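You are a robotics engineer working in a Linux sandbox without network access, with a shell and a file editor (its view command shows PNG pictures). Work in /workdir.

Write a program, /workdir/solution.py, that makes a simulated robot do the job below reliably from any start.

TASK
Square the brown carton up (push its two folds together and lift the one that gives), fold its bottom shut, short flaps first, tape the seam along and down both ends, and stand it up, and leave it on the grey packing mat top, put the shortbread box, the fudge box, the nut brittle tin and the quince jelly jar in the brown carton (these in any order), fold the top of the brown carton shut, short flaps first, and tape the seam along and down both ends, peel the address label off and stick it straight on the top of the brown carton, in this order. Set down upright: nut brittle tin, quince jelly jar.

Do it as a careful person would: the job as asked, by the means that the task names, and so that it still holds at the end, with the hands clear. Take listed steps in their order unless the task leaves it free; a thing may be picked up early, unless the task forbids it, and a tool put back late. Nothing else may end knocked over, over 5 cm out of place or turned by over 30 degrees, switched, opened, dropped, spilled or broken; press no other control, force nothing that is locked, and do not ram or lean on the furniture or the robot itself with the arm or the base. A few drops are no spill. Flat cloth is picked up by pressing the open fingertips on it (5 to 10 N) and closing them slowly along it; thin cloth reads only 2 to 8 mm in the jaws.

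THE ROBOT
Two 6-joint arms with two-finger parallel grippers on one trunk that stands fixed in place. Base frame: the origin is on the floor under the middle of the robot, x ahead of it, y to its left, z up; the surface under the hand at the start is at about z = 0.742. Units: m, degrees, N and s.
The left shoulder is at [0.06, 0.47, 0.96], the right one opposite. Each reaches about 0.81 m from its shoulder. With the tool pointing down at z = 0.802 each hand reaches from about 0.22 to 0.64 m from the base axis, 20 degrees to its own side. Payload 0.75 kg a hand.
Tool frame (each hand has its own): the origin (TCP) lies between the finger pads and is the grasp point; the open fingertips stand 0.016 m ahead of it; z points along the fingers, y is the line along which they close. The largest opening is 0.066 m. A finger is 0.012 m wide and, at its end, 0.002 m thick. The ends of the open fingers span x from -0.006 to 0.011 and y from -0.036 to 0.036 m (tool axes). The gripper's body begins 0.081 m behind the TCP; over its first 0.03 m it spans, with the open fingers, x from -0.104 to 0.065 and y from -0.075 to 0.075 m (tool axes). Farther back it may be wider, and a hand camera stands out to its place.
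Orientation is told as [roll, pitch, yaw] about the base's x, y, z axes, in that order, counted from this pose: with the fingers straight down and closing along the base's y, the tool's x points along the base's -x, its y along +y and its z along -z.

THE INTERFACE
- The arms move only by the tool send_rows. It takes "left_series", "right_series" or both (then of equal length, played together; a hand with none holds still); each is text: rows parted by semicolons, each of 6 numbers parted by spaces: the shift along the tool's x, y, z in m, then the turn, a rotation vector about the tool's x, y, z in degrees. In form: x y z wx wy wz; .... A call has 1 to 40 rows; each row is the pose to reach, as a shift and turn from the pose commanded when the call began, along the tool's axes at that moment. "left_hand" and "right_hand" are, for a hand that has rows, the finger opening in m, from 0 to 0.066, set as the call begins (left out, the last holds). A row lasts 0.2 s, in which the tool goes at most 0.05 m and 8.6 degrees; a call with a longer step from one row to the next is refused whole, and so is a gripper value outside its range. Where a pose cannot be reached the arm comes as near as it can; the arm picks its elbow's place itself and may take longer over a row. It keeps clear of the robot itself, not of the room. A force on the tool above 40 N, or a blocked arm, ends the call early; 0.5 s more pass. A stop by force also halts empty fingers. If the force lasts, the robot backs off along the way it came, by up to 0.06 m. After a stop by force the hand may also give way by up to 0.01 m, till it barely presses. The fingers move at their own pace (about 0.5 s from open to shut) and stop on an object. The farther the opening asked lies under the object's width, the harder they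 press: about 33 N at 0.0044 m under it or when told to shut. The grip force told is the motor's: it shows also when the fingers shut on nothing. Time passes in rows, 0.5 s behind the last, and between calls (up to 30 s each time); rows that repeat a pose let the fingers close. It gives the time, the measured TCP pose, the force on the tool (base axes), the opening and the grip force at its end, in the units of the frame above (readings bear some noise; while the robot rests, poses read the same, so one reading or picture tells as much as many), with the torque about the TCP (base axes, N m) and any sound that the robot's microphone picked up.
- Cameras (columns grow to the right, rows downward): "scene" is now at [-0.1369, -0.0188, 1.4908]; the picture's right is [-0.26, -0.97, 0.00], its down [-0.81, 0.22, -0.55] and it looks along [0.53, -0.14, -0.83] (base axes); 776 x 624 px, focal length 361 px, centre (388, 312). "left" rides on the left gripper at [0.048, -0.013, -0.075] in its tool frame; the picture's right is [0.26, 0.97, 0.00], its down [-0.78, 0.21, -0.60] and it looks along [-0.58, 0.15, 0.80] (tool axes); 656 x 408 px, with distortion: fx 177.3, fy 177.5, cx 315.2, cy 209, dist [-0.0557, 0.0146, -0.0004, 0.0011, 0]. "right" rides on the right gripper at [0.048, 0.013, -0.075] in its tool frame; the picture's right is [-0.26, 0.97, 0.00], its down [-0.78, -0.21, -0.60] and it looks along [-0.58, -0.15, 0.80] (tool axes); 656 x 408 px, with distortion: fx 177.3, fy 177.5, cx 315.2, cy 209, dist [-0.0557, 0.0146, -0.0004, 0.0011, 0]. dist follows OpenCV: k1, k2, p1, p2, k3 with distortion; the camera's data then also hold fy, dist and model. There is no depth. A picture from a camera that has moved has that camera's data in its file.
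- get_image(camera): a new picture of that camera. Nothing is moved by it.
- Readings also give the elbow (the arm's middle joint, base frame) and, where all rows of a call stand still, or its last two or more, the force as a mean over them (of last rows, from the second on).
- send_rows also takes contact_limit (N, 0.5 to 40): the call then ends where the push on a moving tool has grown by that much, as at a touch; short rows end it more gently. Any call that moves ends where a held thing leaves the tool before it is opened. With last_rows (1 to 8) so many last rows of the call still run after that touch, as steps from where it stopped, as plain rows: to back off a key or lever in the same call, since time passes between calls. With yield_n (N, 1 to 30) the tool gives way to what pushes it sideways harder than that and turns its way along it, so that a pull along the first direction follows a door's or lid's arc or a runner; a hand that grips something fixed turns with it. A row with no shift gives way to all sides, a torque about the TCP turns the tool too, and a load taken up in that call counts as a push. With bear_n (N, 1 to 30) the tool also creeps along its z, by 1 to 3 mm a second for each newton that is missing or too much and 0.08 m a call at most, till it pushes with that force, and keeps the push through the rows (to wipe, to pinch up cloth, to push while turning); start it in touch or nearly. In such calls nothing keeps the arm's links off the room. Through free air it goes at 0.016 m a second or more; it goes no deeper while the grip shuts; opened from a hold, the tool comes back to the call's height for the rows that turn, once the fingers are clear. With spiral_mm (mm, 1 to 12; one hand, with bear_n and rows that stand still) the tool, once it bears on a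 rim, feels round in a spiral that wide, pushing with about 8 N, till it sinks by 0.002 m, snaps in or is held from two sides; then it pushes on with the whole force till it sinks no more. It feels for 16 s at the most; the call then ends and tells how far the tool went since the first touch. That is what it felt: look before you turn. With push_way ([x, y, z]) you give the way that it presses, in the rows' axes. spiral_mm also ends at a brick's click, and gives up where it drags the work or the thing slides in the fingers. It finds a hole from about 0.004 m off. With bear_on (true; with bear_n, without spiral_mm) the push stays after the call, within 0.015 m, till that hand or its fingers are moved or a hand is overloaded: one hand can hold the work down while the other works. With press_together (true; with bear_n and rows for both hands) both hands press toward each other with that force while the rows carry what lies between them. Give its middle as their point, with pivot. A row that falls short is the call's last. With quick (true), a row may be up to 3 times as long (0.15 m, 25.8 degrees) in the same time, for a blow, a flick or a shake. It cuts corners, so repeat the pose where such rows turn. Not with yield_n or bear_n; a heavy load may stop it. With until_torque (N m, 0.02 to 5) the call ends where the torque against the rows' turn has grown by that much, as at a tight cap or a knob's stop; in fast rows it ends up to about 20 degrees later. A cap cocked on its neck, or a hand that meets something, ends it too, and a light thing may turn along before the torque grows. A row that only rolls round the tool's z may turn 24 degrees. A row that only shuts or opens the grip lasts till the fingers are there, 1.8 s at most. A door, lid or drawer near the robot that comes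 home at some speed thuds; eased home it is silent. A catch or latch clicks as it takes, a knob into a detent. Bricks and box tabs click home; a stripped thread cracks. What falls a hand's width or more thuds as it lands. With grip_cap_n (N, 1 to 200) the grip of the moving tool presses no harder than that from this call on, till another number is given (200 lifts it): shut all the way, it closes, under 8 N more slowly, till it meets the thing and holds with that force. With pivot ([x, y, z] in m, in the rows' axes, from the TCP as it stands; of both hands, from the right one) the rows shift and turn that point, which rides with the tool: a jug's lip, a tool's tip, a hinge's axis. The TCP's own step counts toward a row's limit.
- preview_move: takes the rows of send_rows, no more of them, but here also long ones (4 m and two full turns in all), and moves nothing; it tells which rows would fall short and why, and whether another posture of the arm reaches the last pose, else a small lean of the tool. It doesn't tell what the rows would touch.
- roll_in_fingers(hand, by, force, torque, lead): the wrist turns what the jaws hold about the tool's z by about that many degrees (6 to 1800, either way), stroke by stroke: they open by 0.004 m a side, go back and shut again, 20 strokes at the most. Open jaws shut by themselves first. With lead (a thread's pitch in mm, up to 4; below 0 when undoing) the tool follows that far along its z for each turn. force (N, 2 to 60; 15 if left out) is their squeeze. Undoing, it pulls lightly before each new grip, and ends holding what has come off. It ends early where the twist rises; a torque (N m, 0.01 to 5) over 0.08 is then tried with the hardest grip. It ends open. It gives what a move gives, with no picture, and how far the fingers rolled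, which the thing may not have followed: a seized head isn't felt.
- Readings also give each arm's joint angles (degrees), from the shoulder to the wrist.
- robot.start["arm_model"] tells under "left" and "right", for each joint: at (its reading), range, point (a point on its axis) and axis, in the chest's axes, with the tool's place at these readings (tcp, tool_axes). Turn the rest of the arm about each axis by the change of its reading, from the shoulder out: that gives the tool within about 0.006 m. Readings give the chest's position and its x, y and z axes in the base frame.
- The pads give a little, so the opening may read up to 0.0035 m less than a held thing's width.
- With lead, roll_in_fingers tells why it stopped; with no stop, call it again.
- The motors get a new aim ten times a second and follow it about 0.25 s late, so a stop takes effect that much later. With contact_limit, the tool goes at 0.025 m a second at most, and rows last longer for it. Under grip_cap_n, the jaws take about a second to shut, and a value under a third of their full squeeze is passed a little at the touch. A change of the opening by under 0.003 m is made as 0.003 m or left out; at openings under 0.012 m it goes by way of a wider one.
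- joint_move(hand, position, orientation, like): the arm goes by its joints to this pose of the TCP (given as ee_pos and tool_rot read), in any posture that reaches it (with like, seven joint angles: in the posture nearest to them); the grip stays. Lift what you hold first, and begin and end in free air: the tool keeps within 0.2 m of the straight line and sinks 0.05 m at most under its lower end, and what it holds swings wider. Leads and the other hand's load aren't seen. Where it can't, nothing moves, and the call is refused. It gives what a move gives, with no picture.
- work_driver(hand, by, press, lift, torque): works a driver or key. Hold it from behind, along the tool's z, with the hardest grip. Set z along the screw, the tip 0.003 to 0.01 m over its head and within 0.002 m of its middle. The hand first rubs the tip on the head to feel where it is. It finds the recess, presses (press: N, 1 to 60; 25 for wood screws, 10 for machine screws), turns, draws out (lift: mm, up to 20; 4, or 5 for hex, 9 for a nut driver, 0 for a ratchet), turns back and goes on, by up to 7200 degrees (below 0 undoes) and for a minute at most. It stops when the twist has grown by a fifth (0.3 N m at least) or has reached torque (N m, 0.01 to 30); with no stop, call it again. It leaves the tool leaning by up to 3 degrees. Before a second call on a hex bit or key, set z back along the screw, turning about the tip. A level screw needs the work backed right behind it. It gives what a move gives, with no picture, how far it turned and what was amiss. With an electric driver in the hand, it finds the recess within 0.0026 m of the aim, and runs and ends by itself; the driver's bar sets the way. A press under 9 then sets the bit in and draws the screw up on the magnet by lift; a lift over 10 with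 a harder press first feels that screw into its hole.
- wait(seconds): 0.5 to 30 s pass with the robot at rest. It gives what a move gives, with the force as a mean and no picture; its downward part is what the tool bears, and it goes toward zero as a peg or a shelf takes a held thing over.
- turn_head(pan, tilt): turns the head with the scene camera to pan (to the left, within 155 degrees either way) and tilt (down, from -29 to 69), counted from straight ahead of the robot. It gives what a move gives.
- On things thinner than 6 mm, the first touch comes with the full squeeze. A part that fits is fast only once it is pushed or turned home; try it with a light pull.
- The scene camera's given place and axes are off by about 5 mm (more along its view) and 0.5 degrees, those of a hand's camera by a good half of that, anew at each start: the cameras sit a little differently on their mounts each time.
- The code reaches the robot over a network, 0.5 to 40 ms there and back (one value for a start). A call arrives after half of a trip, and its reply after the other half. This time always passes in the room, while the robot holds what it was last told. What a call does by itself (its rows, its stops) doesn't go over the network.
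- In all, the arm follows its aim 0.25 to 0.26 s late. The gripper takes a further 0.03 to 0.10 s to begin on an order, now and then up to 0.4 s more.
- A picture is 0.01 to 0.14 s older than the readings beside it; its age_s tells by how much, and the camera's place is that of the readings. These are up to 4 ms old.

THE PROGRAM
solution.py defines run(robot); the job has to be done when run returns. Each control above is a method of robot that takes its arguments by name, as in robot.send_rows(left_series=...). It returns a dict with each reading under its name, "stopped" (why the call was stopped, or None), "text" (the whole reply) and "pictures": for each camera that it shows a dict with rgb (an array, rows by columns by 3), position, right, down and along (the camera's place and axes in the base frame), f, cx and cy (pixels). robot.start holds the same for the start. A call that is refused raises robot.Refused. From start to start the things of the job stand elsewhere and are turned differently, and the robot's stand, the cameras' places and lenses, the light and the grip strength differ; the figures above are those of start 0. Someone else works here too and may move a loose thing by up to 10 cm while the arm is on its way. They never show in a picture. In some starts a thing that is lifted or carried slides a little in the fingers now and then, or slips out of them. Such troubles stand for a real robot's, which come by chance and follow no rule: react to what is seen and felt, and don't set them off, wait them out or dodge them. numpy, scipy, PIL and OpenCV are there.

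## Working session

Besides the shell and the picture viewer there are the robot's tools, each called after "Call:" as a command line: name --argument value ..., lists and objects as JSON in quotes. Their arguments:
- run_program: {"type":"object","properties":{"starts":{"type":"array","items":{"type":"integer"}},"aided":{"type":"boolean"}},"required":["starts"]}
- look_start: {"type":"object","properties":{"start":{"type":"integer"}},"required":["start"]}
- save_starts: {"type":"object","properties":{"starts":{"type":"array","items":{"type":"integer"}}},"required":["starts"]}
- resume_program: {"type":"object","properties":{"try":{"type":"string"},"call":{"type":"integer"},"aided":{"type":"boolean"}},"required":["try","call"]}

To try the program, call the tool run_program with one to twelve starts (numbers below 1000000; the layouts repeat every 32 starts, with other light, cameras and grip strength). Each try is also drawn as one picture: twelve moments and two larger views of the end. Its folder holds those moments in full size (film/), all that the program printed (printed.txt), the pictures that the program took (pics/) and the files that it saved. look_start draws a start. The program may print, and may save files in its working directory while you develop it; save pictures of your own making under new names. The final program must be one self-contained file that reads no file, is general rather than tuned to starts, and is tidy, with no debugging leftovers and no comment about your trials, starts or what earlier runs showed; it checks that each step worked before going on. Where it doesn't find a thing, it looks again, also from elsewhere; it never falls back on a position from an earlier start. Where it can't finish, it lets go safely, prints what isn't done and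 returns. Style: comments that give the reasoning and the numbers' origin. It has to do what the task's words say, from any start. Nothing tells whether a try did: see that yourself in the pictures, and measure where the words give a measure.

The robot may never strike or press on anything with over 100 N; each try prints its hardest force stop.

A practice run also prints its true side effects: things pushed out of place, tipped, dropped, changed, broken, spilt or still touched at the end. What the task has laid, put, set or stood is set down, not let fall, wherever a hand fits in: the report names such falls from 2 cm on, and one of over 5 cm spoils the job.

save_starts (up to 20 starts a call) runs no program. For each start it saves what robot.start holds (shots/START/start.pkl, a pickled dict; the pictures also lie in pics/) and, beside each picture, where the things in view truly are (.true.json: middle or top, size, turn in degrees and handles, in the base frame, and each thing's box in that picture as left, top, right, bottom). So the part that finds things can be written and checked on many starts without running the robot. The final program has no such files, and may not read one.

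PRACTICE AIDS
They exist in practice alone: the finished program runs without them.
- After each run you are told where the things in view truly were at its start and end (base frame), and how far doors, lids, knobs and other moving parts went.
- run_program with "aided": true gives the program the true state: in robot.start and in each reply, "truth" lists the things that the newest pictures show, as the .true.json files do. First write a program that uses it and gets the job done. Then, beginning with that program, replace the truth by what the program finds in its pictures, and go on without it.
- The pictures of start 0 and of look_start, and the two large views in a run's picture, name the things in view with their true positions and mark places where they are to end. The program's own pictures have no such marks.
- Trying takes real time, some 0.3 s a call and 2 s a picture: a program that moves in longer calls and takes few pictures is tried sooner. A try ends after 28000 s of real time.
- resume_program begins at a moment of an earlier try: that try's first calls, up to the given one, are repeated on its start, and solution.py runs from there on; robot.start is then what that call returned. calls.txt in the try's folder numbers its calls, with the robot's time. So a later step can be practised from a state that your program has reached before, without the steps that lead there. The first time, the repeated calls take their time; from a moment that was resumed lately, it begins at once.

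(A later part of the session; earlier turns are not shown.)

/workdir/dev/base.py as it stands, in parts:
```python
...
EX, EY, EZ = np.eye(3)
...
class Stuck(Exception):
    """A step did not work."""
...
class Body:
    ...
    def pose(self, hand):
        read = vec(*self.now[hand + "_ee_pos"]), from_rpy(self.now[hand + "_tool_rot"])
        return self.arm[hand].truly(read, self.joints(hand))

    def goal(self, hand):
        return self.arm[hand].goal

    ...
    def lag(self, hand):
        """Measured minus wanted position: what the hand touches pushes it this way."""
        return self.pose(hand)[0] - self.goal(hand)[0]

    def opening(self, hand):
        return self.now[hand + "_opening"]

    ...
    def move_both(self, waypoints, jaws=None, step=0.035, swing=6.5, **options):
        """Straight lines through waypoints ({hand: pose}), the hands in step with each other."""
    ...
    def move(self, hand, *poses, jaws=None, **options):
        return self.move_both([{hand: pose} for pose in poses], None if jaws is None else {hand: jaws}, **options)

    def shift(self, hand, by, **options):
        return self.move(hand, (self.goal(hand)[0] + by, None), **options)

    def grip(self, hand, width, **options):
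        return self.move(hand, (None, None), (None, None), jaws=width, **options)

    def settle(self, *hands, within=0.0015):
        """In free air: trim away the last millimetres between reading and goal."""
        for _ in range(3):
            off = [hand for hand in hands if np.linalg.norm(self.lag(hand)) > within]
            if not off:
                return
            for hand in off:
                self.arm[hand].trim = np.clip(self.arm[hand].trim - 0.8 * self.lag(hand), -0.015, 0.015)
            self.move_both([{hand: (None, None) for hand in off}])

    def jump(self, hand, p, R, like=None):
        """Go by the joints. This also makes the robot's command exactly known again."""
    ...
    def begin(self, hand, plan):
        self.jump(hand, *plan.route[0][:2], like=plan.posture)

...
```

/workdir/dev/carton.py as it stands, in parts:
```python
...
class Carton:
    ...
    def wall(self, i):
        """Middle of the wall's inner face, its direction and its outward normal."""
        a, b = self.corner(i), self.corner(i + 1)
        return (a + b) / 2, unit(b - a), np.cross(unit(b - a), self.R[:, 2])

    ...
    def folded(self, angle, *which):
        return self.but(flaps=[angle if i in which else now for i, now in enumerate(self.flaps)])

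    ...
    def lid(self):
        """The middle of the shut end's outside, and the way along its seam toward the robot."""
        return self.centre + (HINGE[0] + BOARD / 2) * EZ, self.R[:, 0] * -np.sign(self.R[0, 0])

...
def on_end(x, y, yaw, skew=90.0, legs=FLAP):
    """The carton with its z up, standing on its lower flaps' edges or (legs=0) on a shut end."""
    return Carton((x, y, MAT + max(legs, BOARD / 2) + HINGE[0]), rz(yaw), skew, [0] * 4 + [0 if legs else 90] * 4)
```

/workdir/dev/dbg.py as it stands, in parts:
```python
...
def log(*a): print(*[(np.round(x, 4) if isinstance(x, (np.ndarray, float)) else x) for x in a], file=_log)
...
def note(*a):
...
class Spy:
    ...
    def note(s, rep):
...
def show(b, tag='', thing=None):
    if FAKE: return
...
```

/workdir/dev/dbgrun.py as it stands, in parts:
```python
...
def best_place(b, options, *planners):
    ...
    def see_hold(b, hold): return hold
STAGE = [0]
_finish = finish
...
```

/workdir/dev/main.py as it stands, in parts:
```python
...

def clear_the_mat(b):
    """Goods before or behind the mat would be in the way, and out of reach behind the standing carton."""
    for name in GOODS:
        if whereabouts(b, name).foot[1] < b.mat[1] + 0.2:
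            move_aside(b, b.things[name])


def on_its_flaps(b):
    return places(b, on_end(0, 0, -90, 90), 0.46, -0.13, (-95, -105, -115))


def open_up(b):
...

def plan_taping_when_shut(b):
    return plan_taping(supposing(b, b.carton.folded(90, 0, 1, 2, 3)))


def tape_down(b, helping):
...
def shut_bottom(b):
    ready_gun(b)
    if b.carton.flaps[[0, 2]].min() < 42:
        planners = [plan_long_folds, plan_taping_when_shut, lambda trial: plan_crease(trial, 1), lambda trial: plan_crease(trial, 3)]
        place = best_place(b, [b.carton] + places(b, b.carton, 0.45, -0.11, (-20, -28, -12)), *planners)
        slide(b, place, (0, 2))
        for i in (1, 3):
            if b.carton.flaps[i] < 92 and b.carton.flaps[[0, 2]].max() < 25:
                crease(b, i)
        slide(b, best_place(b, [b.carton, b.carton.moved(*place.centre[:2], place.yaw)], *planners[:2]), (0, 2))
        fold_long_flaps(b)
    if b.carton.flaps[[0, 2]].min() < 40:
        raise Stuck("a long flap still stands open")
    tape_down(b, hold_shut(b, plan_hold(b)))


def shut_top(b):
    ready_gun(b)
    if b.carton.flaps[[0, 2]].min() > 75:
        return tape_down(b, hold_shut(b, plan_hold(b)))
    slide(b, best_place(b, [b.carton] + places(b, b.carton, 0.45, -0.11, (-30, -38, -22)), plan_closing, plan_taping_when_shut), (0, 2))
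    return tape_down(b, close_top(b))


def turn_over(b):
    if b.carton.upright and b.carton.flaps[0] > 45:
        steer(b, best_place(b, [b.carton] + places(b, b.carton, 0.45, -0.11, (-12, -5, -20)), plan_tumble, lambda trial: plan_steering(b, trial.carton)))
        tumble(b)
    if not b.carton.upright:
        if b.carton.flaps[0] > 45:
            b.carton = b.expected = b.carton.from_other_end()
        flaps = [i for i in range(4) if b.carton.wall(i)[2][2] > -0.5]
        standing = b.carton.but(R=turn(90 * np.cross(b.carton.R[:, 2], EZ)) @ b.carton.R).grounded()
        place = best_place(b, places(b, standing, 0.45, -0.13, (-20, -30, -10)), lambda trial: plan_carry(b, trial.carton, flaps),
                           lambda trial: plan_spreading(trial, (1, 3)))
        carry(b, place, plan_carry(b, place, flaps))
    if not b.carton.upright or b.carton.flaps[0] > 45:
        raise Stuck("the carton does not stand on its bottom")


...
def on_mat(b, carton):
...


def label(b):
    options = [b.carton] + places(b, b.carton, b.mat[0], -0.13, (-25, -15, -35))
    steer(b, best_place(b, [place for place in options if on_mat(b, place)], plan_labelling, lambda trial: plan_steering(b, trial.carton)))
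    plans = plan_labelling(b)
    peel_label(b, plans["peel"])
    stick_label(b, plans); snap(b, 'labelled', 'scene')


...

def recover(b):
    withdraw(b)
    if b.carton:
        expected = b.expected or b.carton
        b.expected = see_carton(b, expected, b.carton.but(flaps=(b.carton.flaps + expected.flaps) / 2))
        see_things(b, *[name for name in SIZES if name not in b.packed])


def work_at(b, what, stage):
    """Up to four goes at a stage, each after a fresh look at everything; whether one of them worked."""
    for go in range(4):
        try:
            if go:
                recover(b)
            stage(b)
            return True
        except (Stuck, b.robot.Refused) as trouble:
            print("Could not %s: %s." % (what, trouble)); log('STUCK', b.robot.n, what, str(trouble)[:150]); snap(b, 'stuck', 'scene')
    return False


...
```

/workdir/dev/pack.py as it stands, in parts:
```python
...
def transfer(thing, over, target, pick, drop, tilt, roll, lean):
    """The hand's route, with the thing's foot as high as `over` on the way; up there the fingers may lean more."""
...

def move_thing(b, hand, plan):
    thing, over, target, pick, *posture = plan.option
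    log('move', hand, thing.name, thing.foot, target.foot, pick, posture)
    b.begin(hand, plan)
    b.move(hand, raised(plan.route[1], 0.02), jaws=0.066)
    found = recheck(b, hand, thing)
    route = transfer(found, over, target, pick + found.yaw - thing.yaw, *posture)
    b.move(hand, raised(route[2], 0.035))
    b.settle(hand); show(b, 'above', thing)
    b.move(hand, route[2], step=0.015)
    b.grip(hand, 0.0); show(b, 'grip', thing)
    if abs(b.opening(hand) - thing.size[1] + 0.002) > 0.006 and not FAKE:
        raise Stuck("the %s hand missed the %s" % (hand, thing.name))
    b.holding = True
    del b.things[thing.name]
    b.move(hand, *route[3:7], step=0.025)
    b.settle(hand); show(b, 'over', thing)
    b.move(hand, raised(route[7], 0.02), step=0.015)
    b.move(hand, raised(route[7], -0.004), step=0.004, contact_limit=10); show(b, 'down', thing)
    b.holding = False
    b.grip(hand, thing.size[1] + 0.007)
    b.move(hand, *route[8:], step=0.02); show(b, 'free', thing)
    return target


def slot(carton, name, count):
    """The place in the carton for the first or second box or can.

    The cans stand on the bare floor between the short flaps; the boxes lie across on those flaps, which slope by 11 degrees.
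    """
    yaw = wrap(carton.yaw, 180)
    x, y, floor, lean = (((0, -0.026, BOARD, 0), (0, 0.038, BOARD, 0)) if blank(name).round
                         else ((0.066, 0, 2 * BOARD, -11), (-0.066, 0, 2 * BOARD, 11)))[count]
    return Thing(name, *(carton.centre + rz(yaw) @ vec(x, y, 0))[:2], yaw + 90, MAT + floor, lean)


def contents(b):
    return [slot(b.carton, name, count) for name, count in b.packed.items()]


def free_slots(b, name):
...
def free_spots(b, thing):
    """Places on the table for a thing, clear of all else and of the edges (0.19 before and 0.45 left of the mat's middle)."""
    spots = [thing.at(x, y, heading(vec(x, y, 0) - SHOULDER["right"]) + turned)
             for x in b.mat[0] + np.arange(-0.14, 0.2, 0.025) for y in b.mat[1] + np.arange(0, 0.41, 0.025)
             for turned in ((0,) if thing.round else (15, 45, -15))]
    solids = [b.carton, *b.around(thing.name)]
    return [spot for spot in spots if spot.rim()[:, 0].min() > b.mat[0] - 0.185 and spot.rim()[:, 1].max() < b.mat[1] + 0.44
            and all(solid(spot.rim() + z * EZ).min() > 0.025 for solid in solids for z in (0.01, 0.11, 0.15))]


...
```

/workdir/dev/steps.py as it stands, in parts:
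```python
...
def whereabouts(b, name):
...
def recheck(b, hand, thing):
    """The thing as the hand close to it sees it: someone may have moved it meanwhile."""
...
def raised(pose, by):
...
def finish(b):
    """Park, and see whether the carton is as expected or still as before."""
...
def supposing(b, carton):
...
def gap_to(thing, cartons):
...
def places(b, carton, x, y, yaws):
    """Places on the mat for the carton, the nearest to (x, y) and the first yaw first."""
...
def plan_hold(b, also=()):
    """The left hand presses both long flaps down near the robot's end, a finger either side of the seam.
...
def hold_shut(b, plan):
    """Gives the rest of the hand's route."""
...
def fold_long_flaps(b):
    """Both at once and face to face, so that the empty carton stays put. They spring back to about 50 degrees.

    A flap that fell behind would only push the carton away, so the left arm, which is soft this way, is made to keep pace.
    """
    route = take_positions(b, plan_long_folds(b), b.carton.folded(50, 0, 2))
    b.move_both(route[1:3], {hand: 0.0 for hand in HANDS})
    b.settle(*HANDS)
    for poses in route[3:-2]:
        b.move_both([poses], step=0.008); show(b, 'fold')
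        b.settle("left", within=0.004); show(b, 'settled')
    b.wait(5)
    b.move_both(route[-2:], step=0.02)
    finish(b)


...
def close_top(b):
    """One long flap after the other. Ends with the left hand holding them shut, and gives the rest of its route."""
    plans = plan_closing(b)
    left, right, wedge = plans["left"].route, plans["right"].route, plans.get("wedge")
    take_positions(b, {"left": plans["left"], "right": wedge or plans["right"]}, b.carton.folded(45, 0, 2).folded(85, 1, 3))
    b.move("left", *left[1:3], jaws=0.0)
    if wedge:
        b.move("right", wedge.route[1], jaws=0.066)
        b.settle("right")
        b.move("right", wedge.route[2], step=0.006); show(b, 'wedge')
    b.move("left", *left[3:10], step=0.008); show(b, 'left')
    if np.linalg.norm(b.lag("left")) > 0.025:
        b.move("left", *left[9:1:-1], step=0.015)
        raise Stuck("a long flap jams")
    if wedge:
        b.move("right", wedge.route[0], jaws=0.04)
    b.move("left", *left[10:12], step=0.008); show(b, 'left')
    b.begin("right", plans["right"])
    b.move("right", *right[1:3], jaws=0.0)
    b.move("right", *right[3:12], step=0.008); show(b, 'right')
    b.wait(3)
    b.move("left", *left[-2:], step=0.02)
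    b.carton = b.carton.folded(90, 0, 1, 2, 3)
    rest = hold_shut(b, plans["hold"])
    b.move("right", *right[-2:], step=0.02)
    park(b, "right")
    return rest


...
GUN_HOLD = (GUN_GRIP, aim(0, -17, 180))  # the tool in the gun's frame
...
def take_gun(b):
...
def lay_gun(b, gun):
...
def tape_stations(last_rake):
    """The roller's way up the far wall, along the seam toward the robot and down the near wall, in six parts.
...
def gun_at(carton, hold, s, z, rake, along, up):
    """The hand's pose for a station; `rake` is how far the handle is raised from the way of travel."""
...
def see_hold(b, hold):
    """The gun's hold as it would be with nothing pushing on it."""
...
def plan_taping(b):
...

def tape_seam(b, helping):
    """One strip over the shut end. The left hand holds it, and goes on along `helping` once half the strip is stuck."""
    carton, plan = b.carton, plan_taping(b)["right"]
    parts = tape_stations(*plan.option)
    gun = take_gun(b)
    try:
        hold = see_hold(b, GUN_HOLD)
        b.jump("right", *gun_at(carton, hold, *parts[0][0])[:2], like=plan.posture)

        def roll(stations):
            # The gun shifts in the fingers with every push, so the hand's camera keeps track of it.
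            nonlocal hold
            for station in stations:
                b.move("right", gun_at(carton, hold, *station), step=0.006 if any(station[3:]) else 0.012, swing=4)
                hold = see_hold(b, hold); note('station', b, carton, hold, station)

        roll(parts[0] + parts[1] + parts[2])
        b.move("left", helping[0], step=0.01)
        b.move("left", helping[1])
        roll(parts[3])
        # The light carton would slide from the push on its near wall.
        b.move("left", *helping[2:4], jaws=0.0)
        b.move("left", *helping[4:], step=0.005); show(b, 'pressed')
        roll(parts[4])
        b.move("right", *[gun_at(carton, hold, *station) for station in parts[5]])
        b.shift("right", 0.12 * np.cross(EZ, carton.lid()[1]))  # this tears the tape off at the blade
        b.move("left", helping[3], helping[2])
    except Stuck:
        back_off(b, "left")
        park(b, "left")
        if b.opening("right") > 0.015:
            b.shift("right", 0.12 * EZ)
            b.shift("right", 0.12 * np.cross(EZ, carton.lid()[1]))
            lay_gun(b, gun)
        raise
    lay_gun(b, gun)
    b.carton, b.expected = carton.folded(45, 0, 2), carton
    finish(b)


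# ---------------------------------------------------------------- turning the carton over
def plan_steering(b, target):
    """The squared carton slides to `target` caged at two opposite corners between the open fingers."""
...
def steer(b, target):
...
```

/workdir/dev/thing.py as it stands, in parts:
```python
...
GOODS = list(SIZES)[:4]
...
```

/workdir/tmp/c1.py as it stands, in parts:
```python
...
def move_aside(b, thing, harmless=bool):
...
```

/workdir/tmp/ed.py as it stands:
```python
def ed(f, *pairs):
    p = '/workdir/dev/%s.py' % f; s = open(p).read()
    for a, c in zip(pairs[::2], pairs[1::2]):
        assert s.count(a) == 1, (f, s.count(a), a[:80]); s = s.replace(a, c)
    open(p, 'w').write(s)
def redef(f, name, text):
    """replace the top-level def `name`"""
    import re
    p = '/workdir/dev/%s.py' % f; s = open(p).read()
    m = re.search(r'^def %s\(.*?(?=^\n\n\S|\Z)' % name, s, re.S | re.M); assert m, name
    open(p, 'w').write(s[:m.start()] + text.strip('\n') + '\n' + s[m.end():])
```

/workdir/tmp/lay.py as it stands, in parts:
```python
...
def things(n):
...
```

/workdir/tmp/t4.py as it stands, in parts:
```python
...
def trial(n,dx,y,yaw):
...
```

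```bash
cd /workdir/tmp; cat > p.py <<'EOF'
from ed import *
redef('main', 'clear_the_mat', '''def clear_the_mat(b):
    """Goods before or behind the mat would be out of reach behind the standing carton, and those close beside it in its way."""
    spread_out = on_end(0.45, -0.14, -20, legs=0).folded(-54, 0, 1, 2, 3)

    def harmless(thing):
        return thing.foot[1] > b.mat[1] + 0.2 and gap_to(thing, [spread_out]) > 0.012

    for name in GOODS:
        if not harmless(whereabouts(b, name)):
            move_aside(b, b.things[name], harmless)
''')
ed('steps', '''    for poses in route[3:-2]:
        b.move_both([poses], step=0.008); show(b, 'fold')
        b.settle("left", within=0.004); show(b, 'settled')
''', '''    for poses in route[3:9]:
        b.move_both([poses], step=0.008)
        b.settle("left", within=0.008)
    show(b, 'half')
    b.move_both(route[9:-2], step=0.008); show(b, 'shut')
''')
redef('steps', 'tape_seam', '''def tape_seam(b, helping):
    """One strip over the shut end. The left hand holds it, and goes on along `helping` once half the strip is stuck."""
    carton, plan = b.carton, plan_taping(b)["right"]
    (top, seam), parts = carton.lid(), tape_stations(*plan.option)
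    gun, hold, last = take_gun(b), GUN_HOLD, None

    def roll(stations, in_the_air=False):
        # The gun shifts in the fingers with every push, so the hand's camera keeps track of it.
        nonlocal hold, last
        for last in stations:
            b.move("right", gun_at(carton, hold, *last), step=0.006 if any(last[3:]) else 0.012, swing=4)
            if in_the_air:
                b.settle("right", within=0.002)  # the arm sags by a centimetre and more under the gun
            hold = see_hold(b, hold); note('station', b, carton, hold, last)
            if np.linalg.norm(b.lag("right")) > 0.04:
                raise Stuck("the tape gun has caught on the carton")

    def tear_off():
        b.shift("right", 0.12 * np.cross(EZ, seam))

    try:
        hold = see_hold(b, hold)
        b.jump("right", *gun_at(carton, hold, *parts[0][0])[:2], like=plan.posture)
        roll(parts[0], in_the_air=True)
        roll(parts[1] + parts[2])
        b.move("left", helping[0], step=0.01)
        b.move("left", helping[1])
        roll(parts[3])
        # The light carton would slide from the push on its near wall.
        b.move("left", *helping[2:4], jaws=0.0)
        b.move("left", *helping[4:], step=0.005); show(b, 'pressed')
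        roll(parts[4])
        b.move("right", *[gun_at(carton, hold, *station) for station in parts[5]])
        tear_off(); show(b, 'torn')
        b.move("left", helping[3], helping[2])
    except Stuck as trouble:
        log('TAPE', trouble)
        if b.opening("right") > 0.015:
            if last:
                b.move("right", gun_at(carton, GUN_HOLD, 1.25 * last[0], 0.09, np.clip(last[2], 45, 105), 0, 0), step=0.02)
                tear_off()
            lay_gun(b, gun)
        raise
    lay_gun(b, gun)
    b.carton, b.expected = carton.folded(45, 0, 2), carton
    finish(b)
''')
ed('base', "self.lag(hand), -0.015, 0.015)", "self.lag(hand), -0.022, 0.022)")
redef('pack', 'move_thing', '''def move_thing(b, hand, plan):
    thing, over, target, pick, *posture = plan.option
    log('move', hand, thing.name, thing.foot, target.foot, pick, posture)
    b.begin(hand, plan)
    b.move(hand, raised(plan.route[1], 0.02), jaws=0.066)
    found = recheck(b, hand, thing)
    route = transfer(found, over, target, pick + found.yaw - thing.yaw, *posture)
    b.move(hand, raised(route[2], 0.035))
    b.settle(hand); show(b, 'above', thing)
    b.move(hand, route[2], step=0.015)
    b.grip(hand, 0.0); show(b, 'grip', thing)

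    def in_hand():
        return abs(b.opening(hand) - thing.size[1] + 0.002) < 0.006 or FAKE

    def lower(rest):
        """Down until the thing stands; how far above `rest` that is."""
        b.settle(hand); show(b, 'over', thing)
        b.move(hand, raised(rest, 0.02), step=0.015)
        b.move(hand, raised(rest, -0.004), step=0.004, contact_limit=10); show(b, 'down', thing)
        return b.pose(hand)[0][2] - rest[0][2]

    if not in_hand():
        raise Stuck("the %s hand missed the %s" % (hand, thing.name))
    b.holding = True
    del b.things[thing.name]
    try:
        b.move(hand, *route[3:7], step=0.025)
        if lower(route[7]) > 0.012:
            raise Stuck("the %s does not go down into its place" % thing.name)
    except Stuck:
        if in_hand():
            b.move(hand, raised(b.goal(hand), max(0, route[4][0][2] - b.goal(hand)[0][2])), route[4], route[3], step=0.025)
            lower(route[2])
        raise
    b.holding = False
    b.grip(hand, thing.size[1] + 0.007)
    b.move(hand, *route[8:], step=0.02); show(b, 'free', thing)
    return target
''')
EOF
python3 p.py; cd ..; ./mk; time ./fk 2>&1 | cut -c1-170
```

```text
0: fake 0 ok: calls 495 time 826  | mv 7 carry 6 drag 1 low: lift_the_fold:1  
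1: fake 1 ok: calls 516 time 862  | mv 9 carry 6 drag 1 low:  
2: fake 2 ok: calls 492 time 818  | mv 8 carry 6 drag 0 low:  
3: fake 3 ok: calls 498 time 827  | mv 8 carry 6 drag 1 low:  
4: fake 4 ok: calls 484 time 809  | mv 7 carry 6 drag 1 low:  
5: fake 5 ok: calls 475 time 798  | mv 6 carry 6 drag 1 low:  
6: fake 6 ok: calls 497 time 827  | mv 8 carry 6 drag 1 low:  
7: fake 7 ok: calls 497 time 827  | mv 8 carry 6 drag 1 low:  
8: fake 8 ok: calls 489 time 816  | mv 7 carry 6 drag 1 low:  
9: fake 9 ok: calls 497 time 828  | mv 8 carry 6 drag 1 low:  
10: Could not shut and tape the top: a long flap jams. fake 10 ok: calls 395 time 679  | mv 6 carry 7 drag 1 low:  
11: fake 11 ok: calls 475 time 800  | mv 6 carry 6 drag 1 low:  
12: fake 12 ok: calls 497 time 828  | mv 8 carry 6 drag 1 low:  
13: fake 13 ok: calls 472 time 800  | mv 6 carry 6 drag 1 low:  
14: fake 14 ok: calls 506 time 842  | mv 8 carry 6 drag 1 low:  
15: Could not shut and tape the top: a long flap jams. fake 15 ok: calls 397 time 682  | mv 6 carry 7 drag 1 low:  
16: fake 16 ok: calls 505 time 843  | mv 8 carry 6 drag 1 low:  
17: fake 17 ok: calls 497 time 827  | mv 8 carry 6 drag 1 low:  
18: fake 18 ok: calls 487 time 819  | mv 8 carry 6 drag 1 low:  
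19: fake 19 ok: calls 497 time 830  | mv 8 carry 6 drag 1 low:  
20: fake 20 ok: calls 489 time 819  | mv 7 carry 6 drag 1 low:  
21: fake 21 ok: calls 485 time 814  | mv 7 carry 6 drag 1 low:  
22: fake 22 ok: calls 497 time 829  | mv 8 carry 6 drag 1 low:  
23: fake 23 ok: calls 503 time 843  | mv 8 carry 6 drag 1 low:  
24: Could not shut and tape the top: a long flap jams. fake 24 ok: calls 406 time 695  | mv 7 carry 6 drag 1 low:  
25: fake 25 ok: calls 497 time 826  | mv 8 carry 6 drag 1 low:  
26: fake 26 ok: calls 509 time 845  | mv 9 carry 6 drag 1 low:  
27: fake 27 ok: calls 497 time 829  | mv 8 carry 6 drag 1 low:  
28: fake 28 ok: calls 498 time 825  | mv 8 carry 6 drag 1 low:  
29: Could not shut and tape the bottom: there is no place from which to go on with the carton. fake 29 ok: calls 77 time 128  | mv 1 carry 1 drag 1 low:  
30: Could not shut and tape the top: a long flap jams. fake 30 ok: calls 391 time 669  | mv 6 carry 6 drag 1 low:  
31: fake 31 ok: calls 506 time 846  | mv 8 carry 6 drag 1 low:  
real	2m3.356s
user	3m55.699s
sys	0m1.967s
```

```bash
cd /workdir/tmp; cat > p.py <<'EOF'
from ed import *
ed('steps', '''    if np.linalg.norm(b.lag("left")) > 0.025:
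''', '''    if b.lag("left") @ np.cross(b.carton.lid()[1], EZ) > 0.025:
''')
ed('pack', '''for x in b.mat[0] + np.arange(-0.14, 0.2, 0.025) for y in b.mat[1] + np.arange(0, 0.41, 0.025)
             for turned in ((0,) if thing.round else (15, 45, -15))]''', '''for x in b.mat[0] + np.arange(-0.145, 0.2, 0.02) for y in b.mat[1] + np.arange(0, 0.42, 0.02)
             for turned in ((0,) if thing.round else (15, 45, -15, -60))]''', '''EZ).min() > 0.025 for solid in solids''', '''EZ).min() > 0.018 for solid in solids''')
EOF
python3 p.py; cd ..; ./mk; time ./fk 10 15 24 29 30 1 2>&1 | cut -c1-170; grep -h "^move\|PLACE" tmp/fake/29/log.txt | head
```

```text
10: fake 10 ok: calls 469 time 797  | mv 6 carry 7 drag 1 low:  
15: fake 15 ok: calls 471 time 798  | mv 6 carry 7 drag 1 low:  
24: fake 24 ok: calls 480 time 810  | mv 7 carry 6 drag 1 low: lay_the_label:1  
29: fake 29 ok: calls 503 time 845  | mv 9 carry 6 drag 1 low:  
30: fake 30 ok: calls 465 time 786  | mv 6 carry 6 drag 1 low:  
1: fake 1 ok: calls 516 time 862  | mv 9 carry 6 drag 1 low:  
move right nut brittle tin [ 0.644 -0.067  0.74 ] [0.375 0.14  0.74 ] 34.6083 [32.688466248232814, 45, 0, 0]
move left fudge box [ 0.361 -0.019  0.74 ] [0.475 0.14  0.74 ] -86.0 [-4.228545839801988, 8, 0, 0]
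PLACE room 13 nr 29 c[480 -190 748] yaw-110 zt90 sk2 f[0 0 0 0 0 0 0 0]
PLACE room 13 nr 0 c[480 -190 748] yaw-110 zt90 sk2 f[0 0 0 0 0 0 0 0]
PLACE room 9 nr 0 c[460 -130 867] yaw-95 zt0 sk90 f[0 0 0 0 0 0 0 0]
PLACE room 9 nr 0 c[460 -130 867] yaw-95 zt0 sk90 f[0 0 0 0 0 0 0 0]
PLACE room 8 nr 1 c[450 -140 867] yaw-20 zt0 sk90 f[0 75 0 75 0 0 0 0]
PLACE room 17 nr 0 c[450 -140 867] yaw-20 zt0 sk90 f[0 104 0 104 0 0 0 0]
PLACE room 5 nr 1 c[450 -140 867] yaw-12 zt0 sk90 f[90 90 90 90 0 0 0 0]
PLACE room 14 nr 0 c[450 -130 794] yaw160 zt0 sk90 f[0 0 0 0 90 90 90 90]
real	0m24.255s
user	0m44.519s
sys	0m0.265s
```

```bash
cd /workdir/tmp; cat > p.py <<'EOF'
from ed import *
ed('pack', '''        b.move(hand, raised(rest, -0.004), step=0.004, contact_limit=10); show(b, 'down', thing)
        return b.pose(hand)[0][2] - rest[0][2]
''', '''        for _ in range(2):  # the joints' friction may pass for a touch once
            b.move(hand, raised(rest, -0.004), step=0.004, contact_limit=10); show(b, 'down', thing)
            above = b.pose(hand)[0][2] - rest[0][2]
            if above < 0.005:
                break
        return above
''')
ed('main', '''def plan_taping_when_shut(b):
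    return plan_taping(supposing(b, b.carton.folded(90, 0, 1, 2, 3)))
''', '''def steer_for(b, options, *planners):
    steer(b, best_place(b, options, *planners, lambda trial: {} if trial.carton is b.carton else plan_steering(b, trial.carton)))


def plan_taping_when_shut(b):
    return {"left": plan_hold(b), **plan_taping(supposing(b, b.carton.folded(90, 0, 1, 2, 3)))}


def hold_for_taping(b):
    steer_for(b, [b.carton] + places(b, b.carton, 0.45, -0.11, (-28, -20, -36)), plan_taping_when_shut)
    return hold_shut(b, plan_hold(b))
''', '''        raise Stuck("a long flap still stands open")
    tape_down(b, hold_shut(b, plan_hold(b)))
''', '''        raise Stuck("a long flap still stands open")
    tape_down(b, hold_for_taping(b))
''', '''        return tape_down(b, hold_shut(b, plan_hold(b)))
''', '''        return tape_down(b, hold_for_taping(b))
''', '''        steer(b, best_place(b, [b.carton] + places(b, b.carton, 0.45, -0.11, (-12, -5, -20)), plan_tumble, lambda trial: plan_steering(b, trial.carton)))
''', '''        steer_for(b, [b.carton] + places(b, b.carton, 0.45, -0.11, (-12, -5, -20)), plan_tumble)
''', '''    steer(b, best_place(b, [place for place in options if on_mat(b, place)], plan_labelling, lambda trial: plan_steering(b, trial.carton)))
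''', '''    steer_for(b, [place for place in options if on_mat(b, place)], plan_labelling)
''', '''    """Up to four goes at a stage, each after a fresh look at everything; whether one of them worked."""
    for go in range(4):
''', '''    """Several goes at a stage, each after a fresh look at everything; whether one of them worked."""
    for go in range(GOES):
''', '''def recover(b):
''', '''GOES = 6


def recover(b):
''')
s = open('../dev/dbgrun.py').read()
if 'GOES' not in s: open('../dev/dbgrun.py', 'w').write(s.replace('STAGE = [0]', 'STAGE = [0]; GOES = 3'))
EOF
python3 p.py; cd ..; ./mk; time ./fk 10 15 24 29 30 1 14 23 2>&1 | cut -c1-170
```

```text
10: fake 10 ok: calls 469 time 797  | mv 6 carry 7 drag 1 low:  
15: fake 15 ok: calls 471 time 798  | mv 6 carry 7 drag 1 low:  
24: fake 24 ok: calls 480 time 810  | mv 7 carry 6 drag 1 low: lay_the_label:1  
29: fake 29 ok: calls 503 time 845  | mv 9 carry 6 drag 1 low:  
30: fake 30 ok: calls 465 time 786  | mv 6 carry 6 drag 1 low:  
1: fake 1 ok: calls 517 time 863  | mv 9 carry 6 drag 1 low:  
14: fake 14 ok: calls 506 time 842  | mv 8 carry 6 drag 1 low:  
23: fake 23 ok: calls 503 time 841  | mv 8 carry 6 drag 1 low:  
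real	0m31.044s
user	0m58.877s
sys	0m0.389s
```

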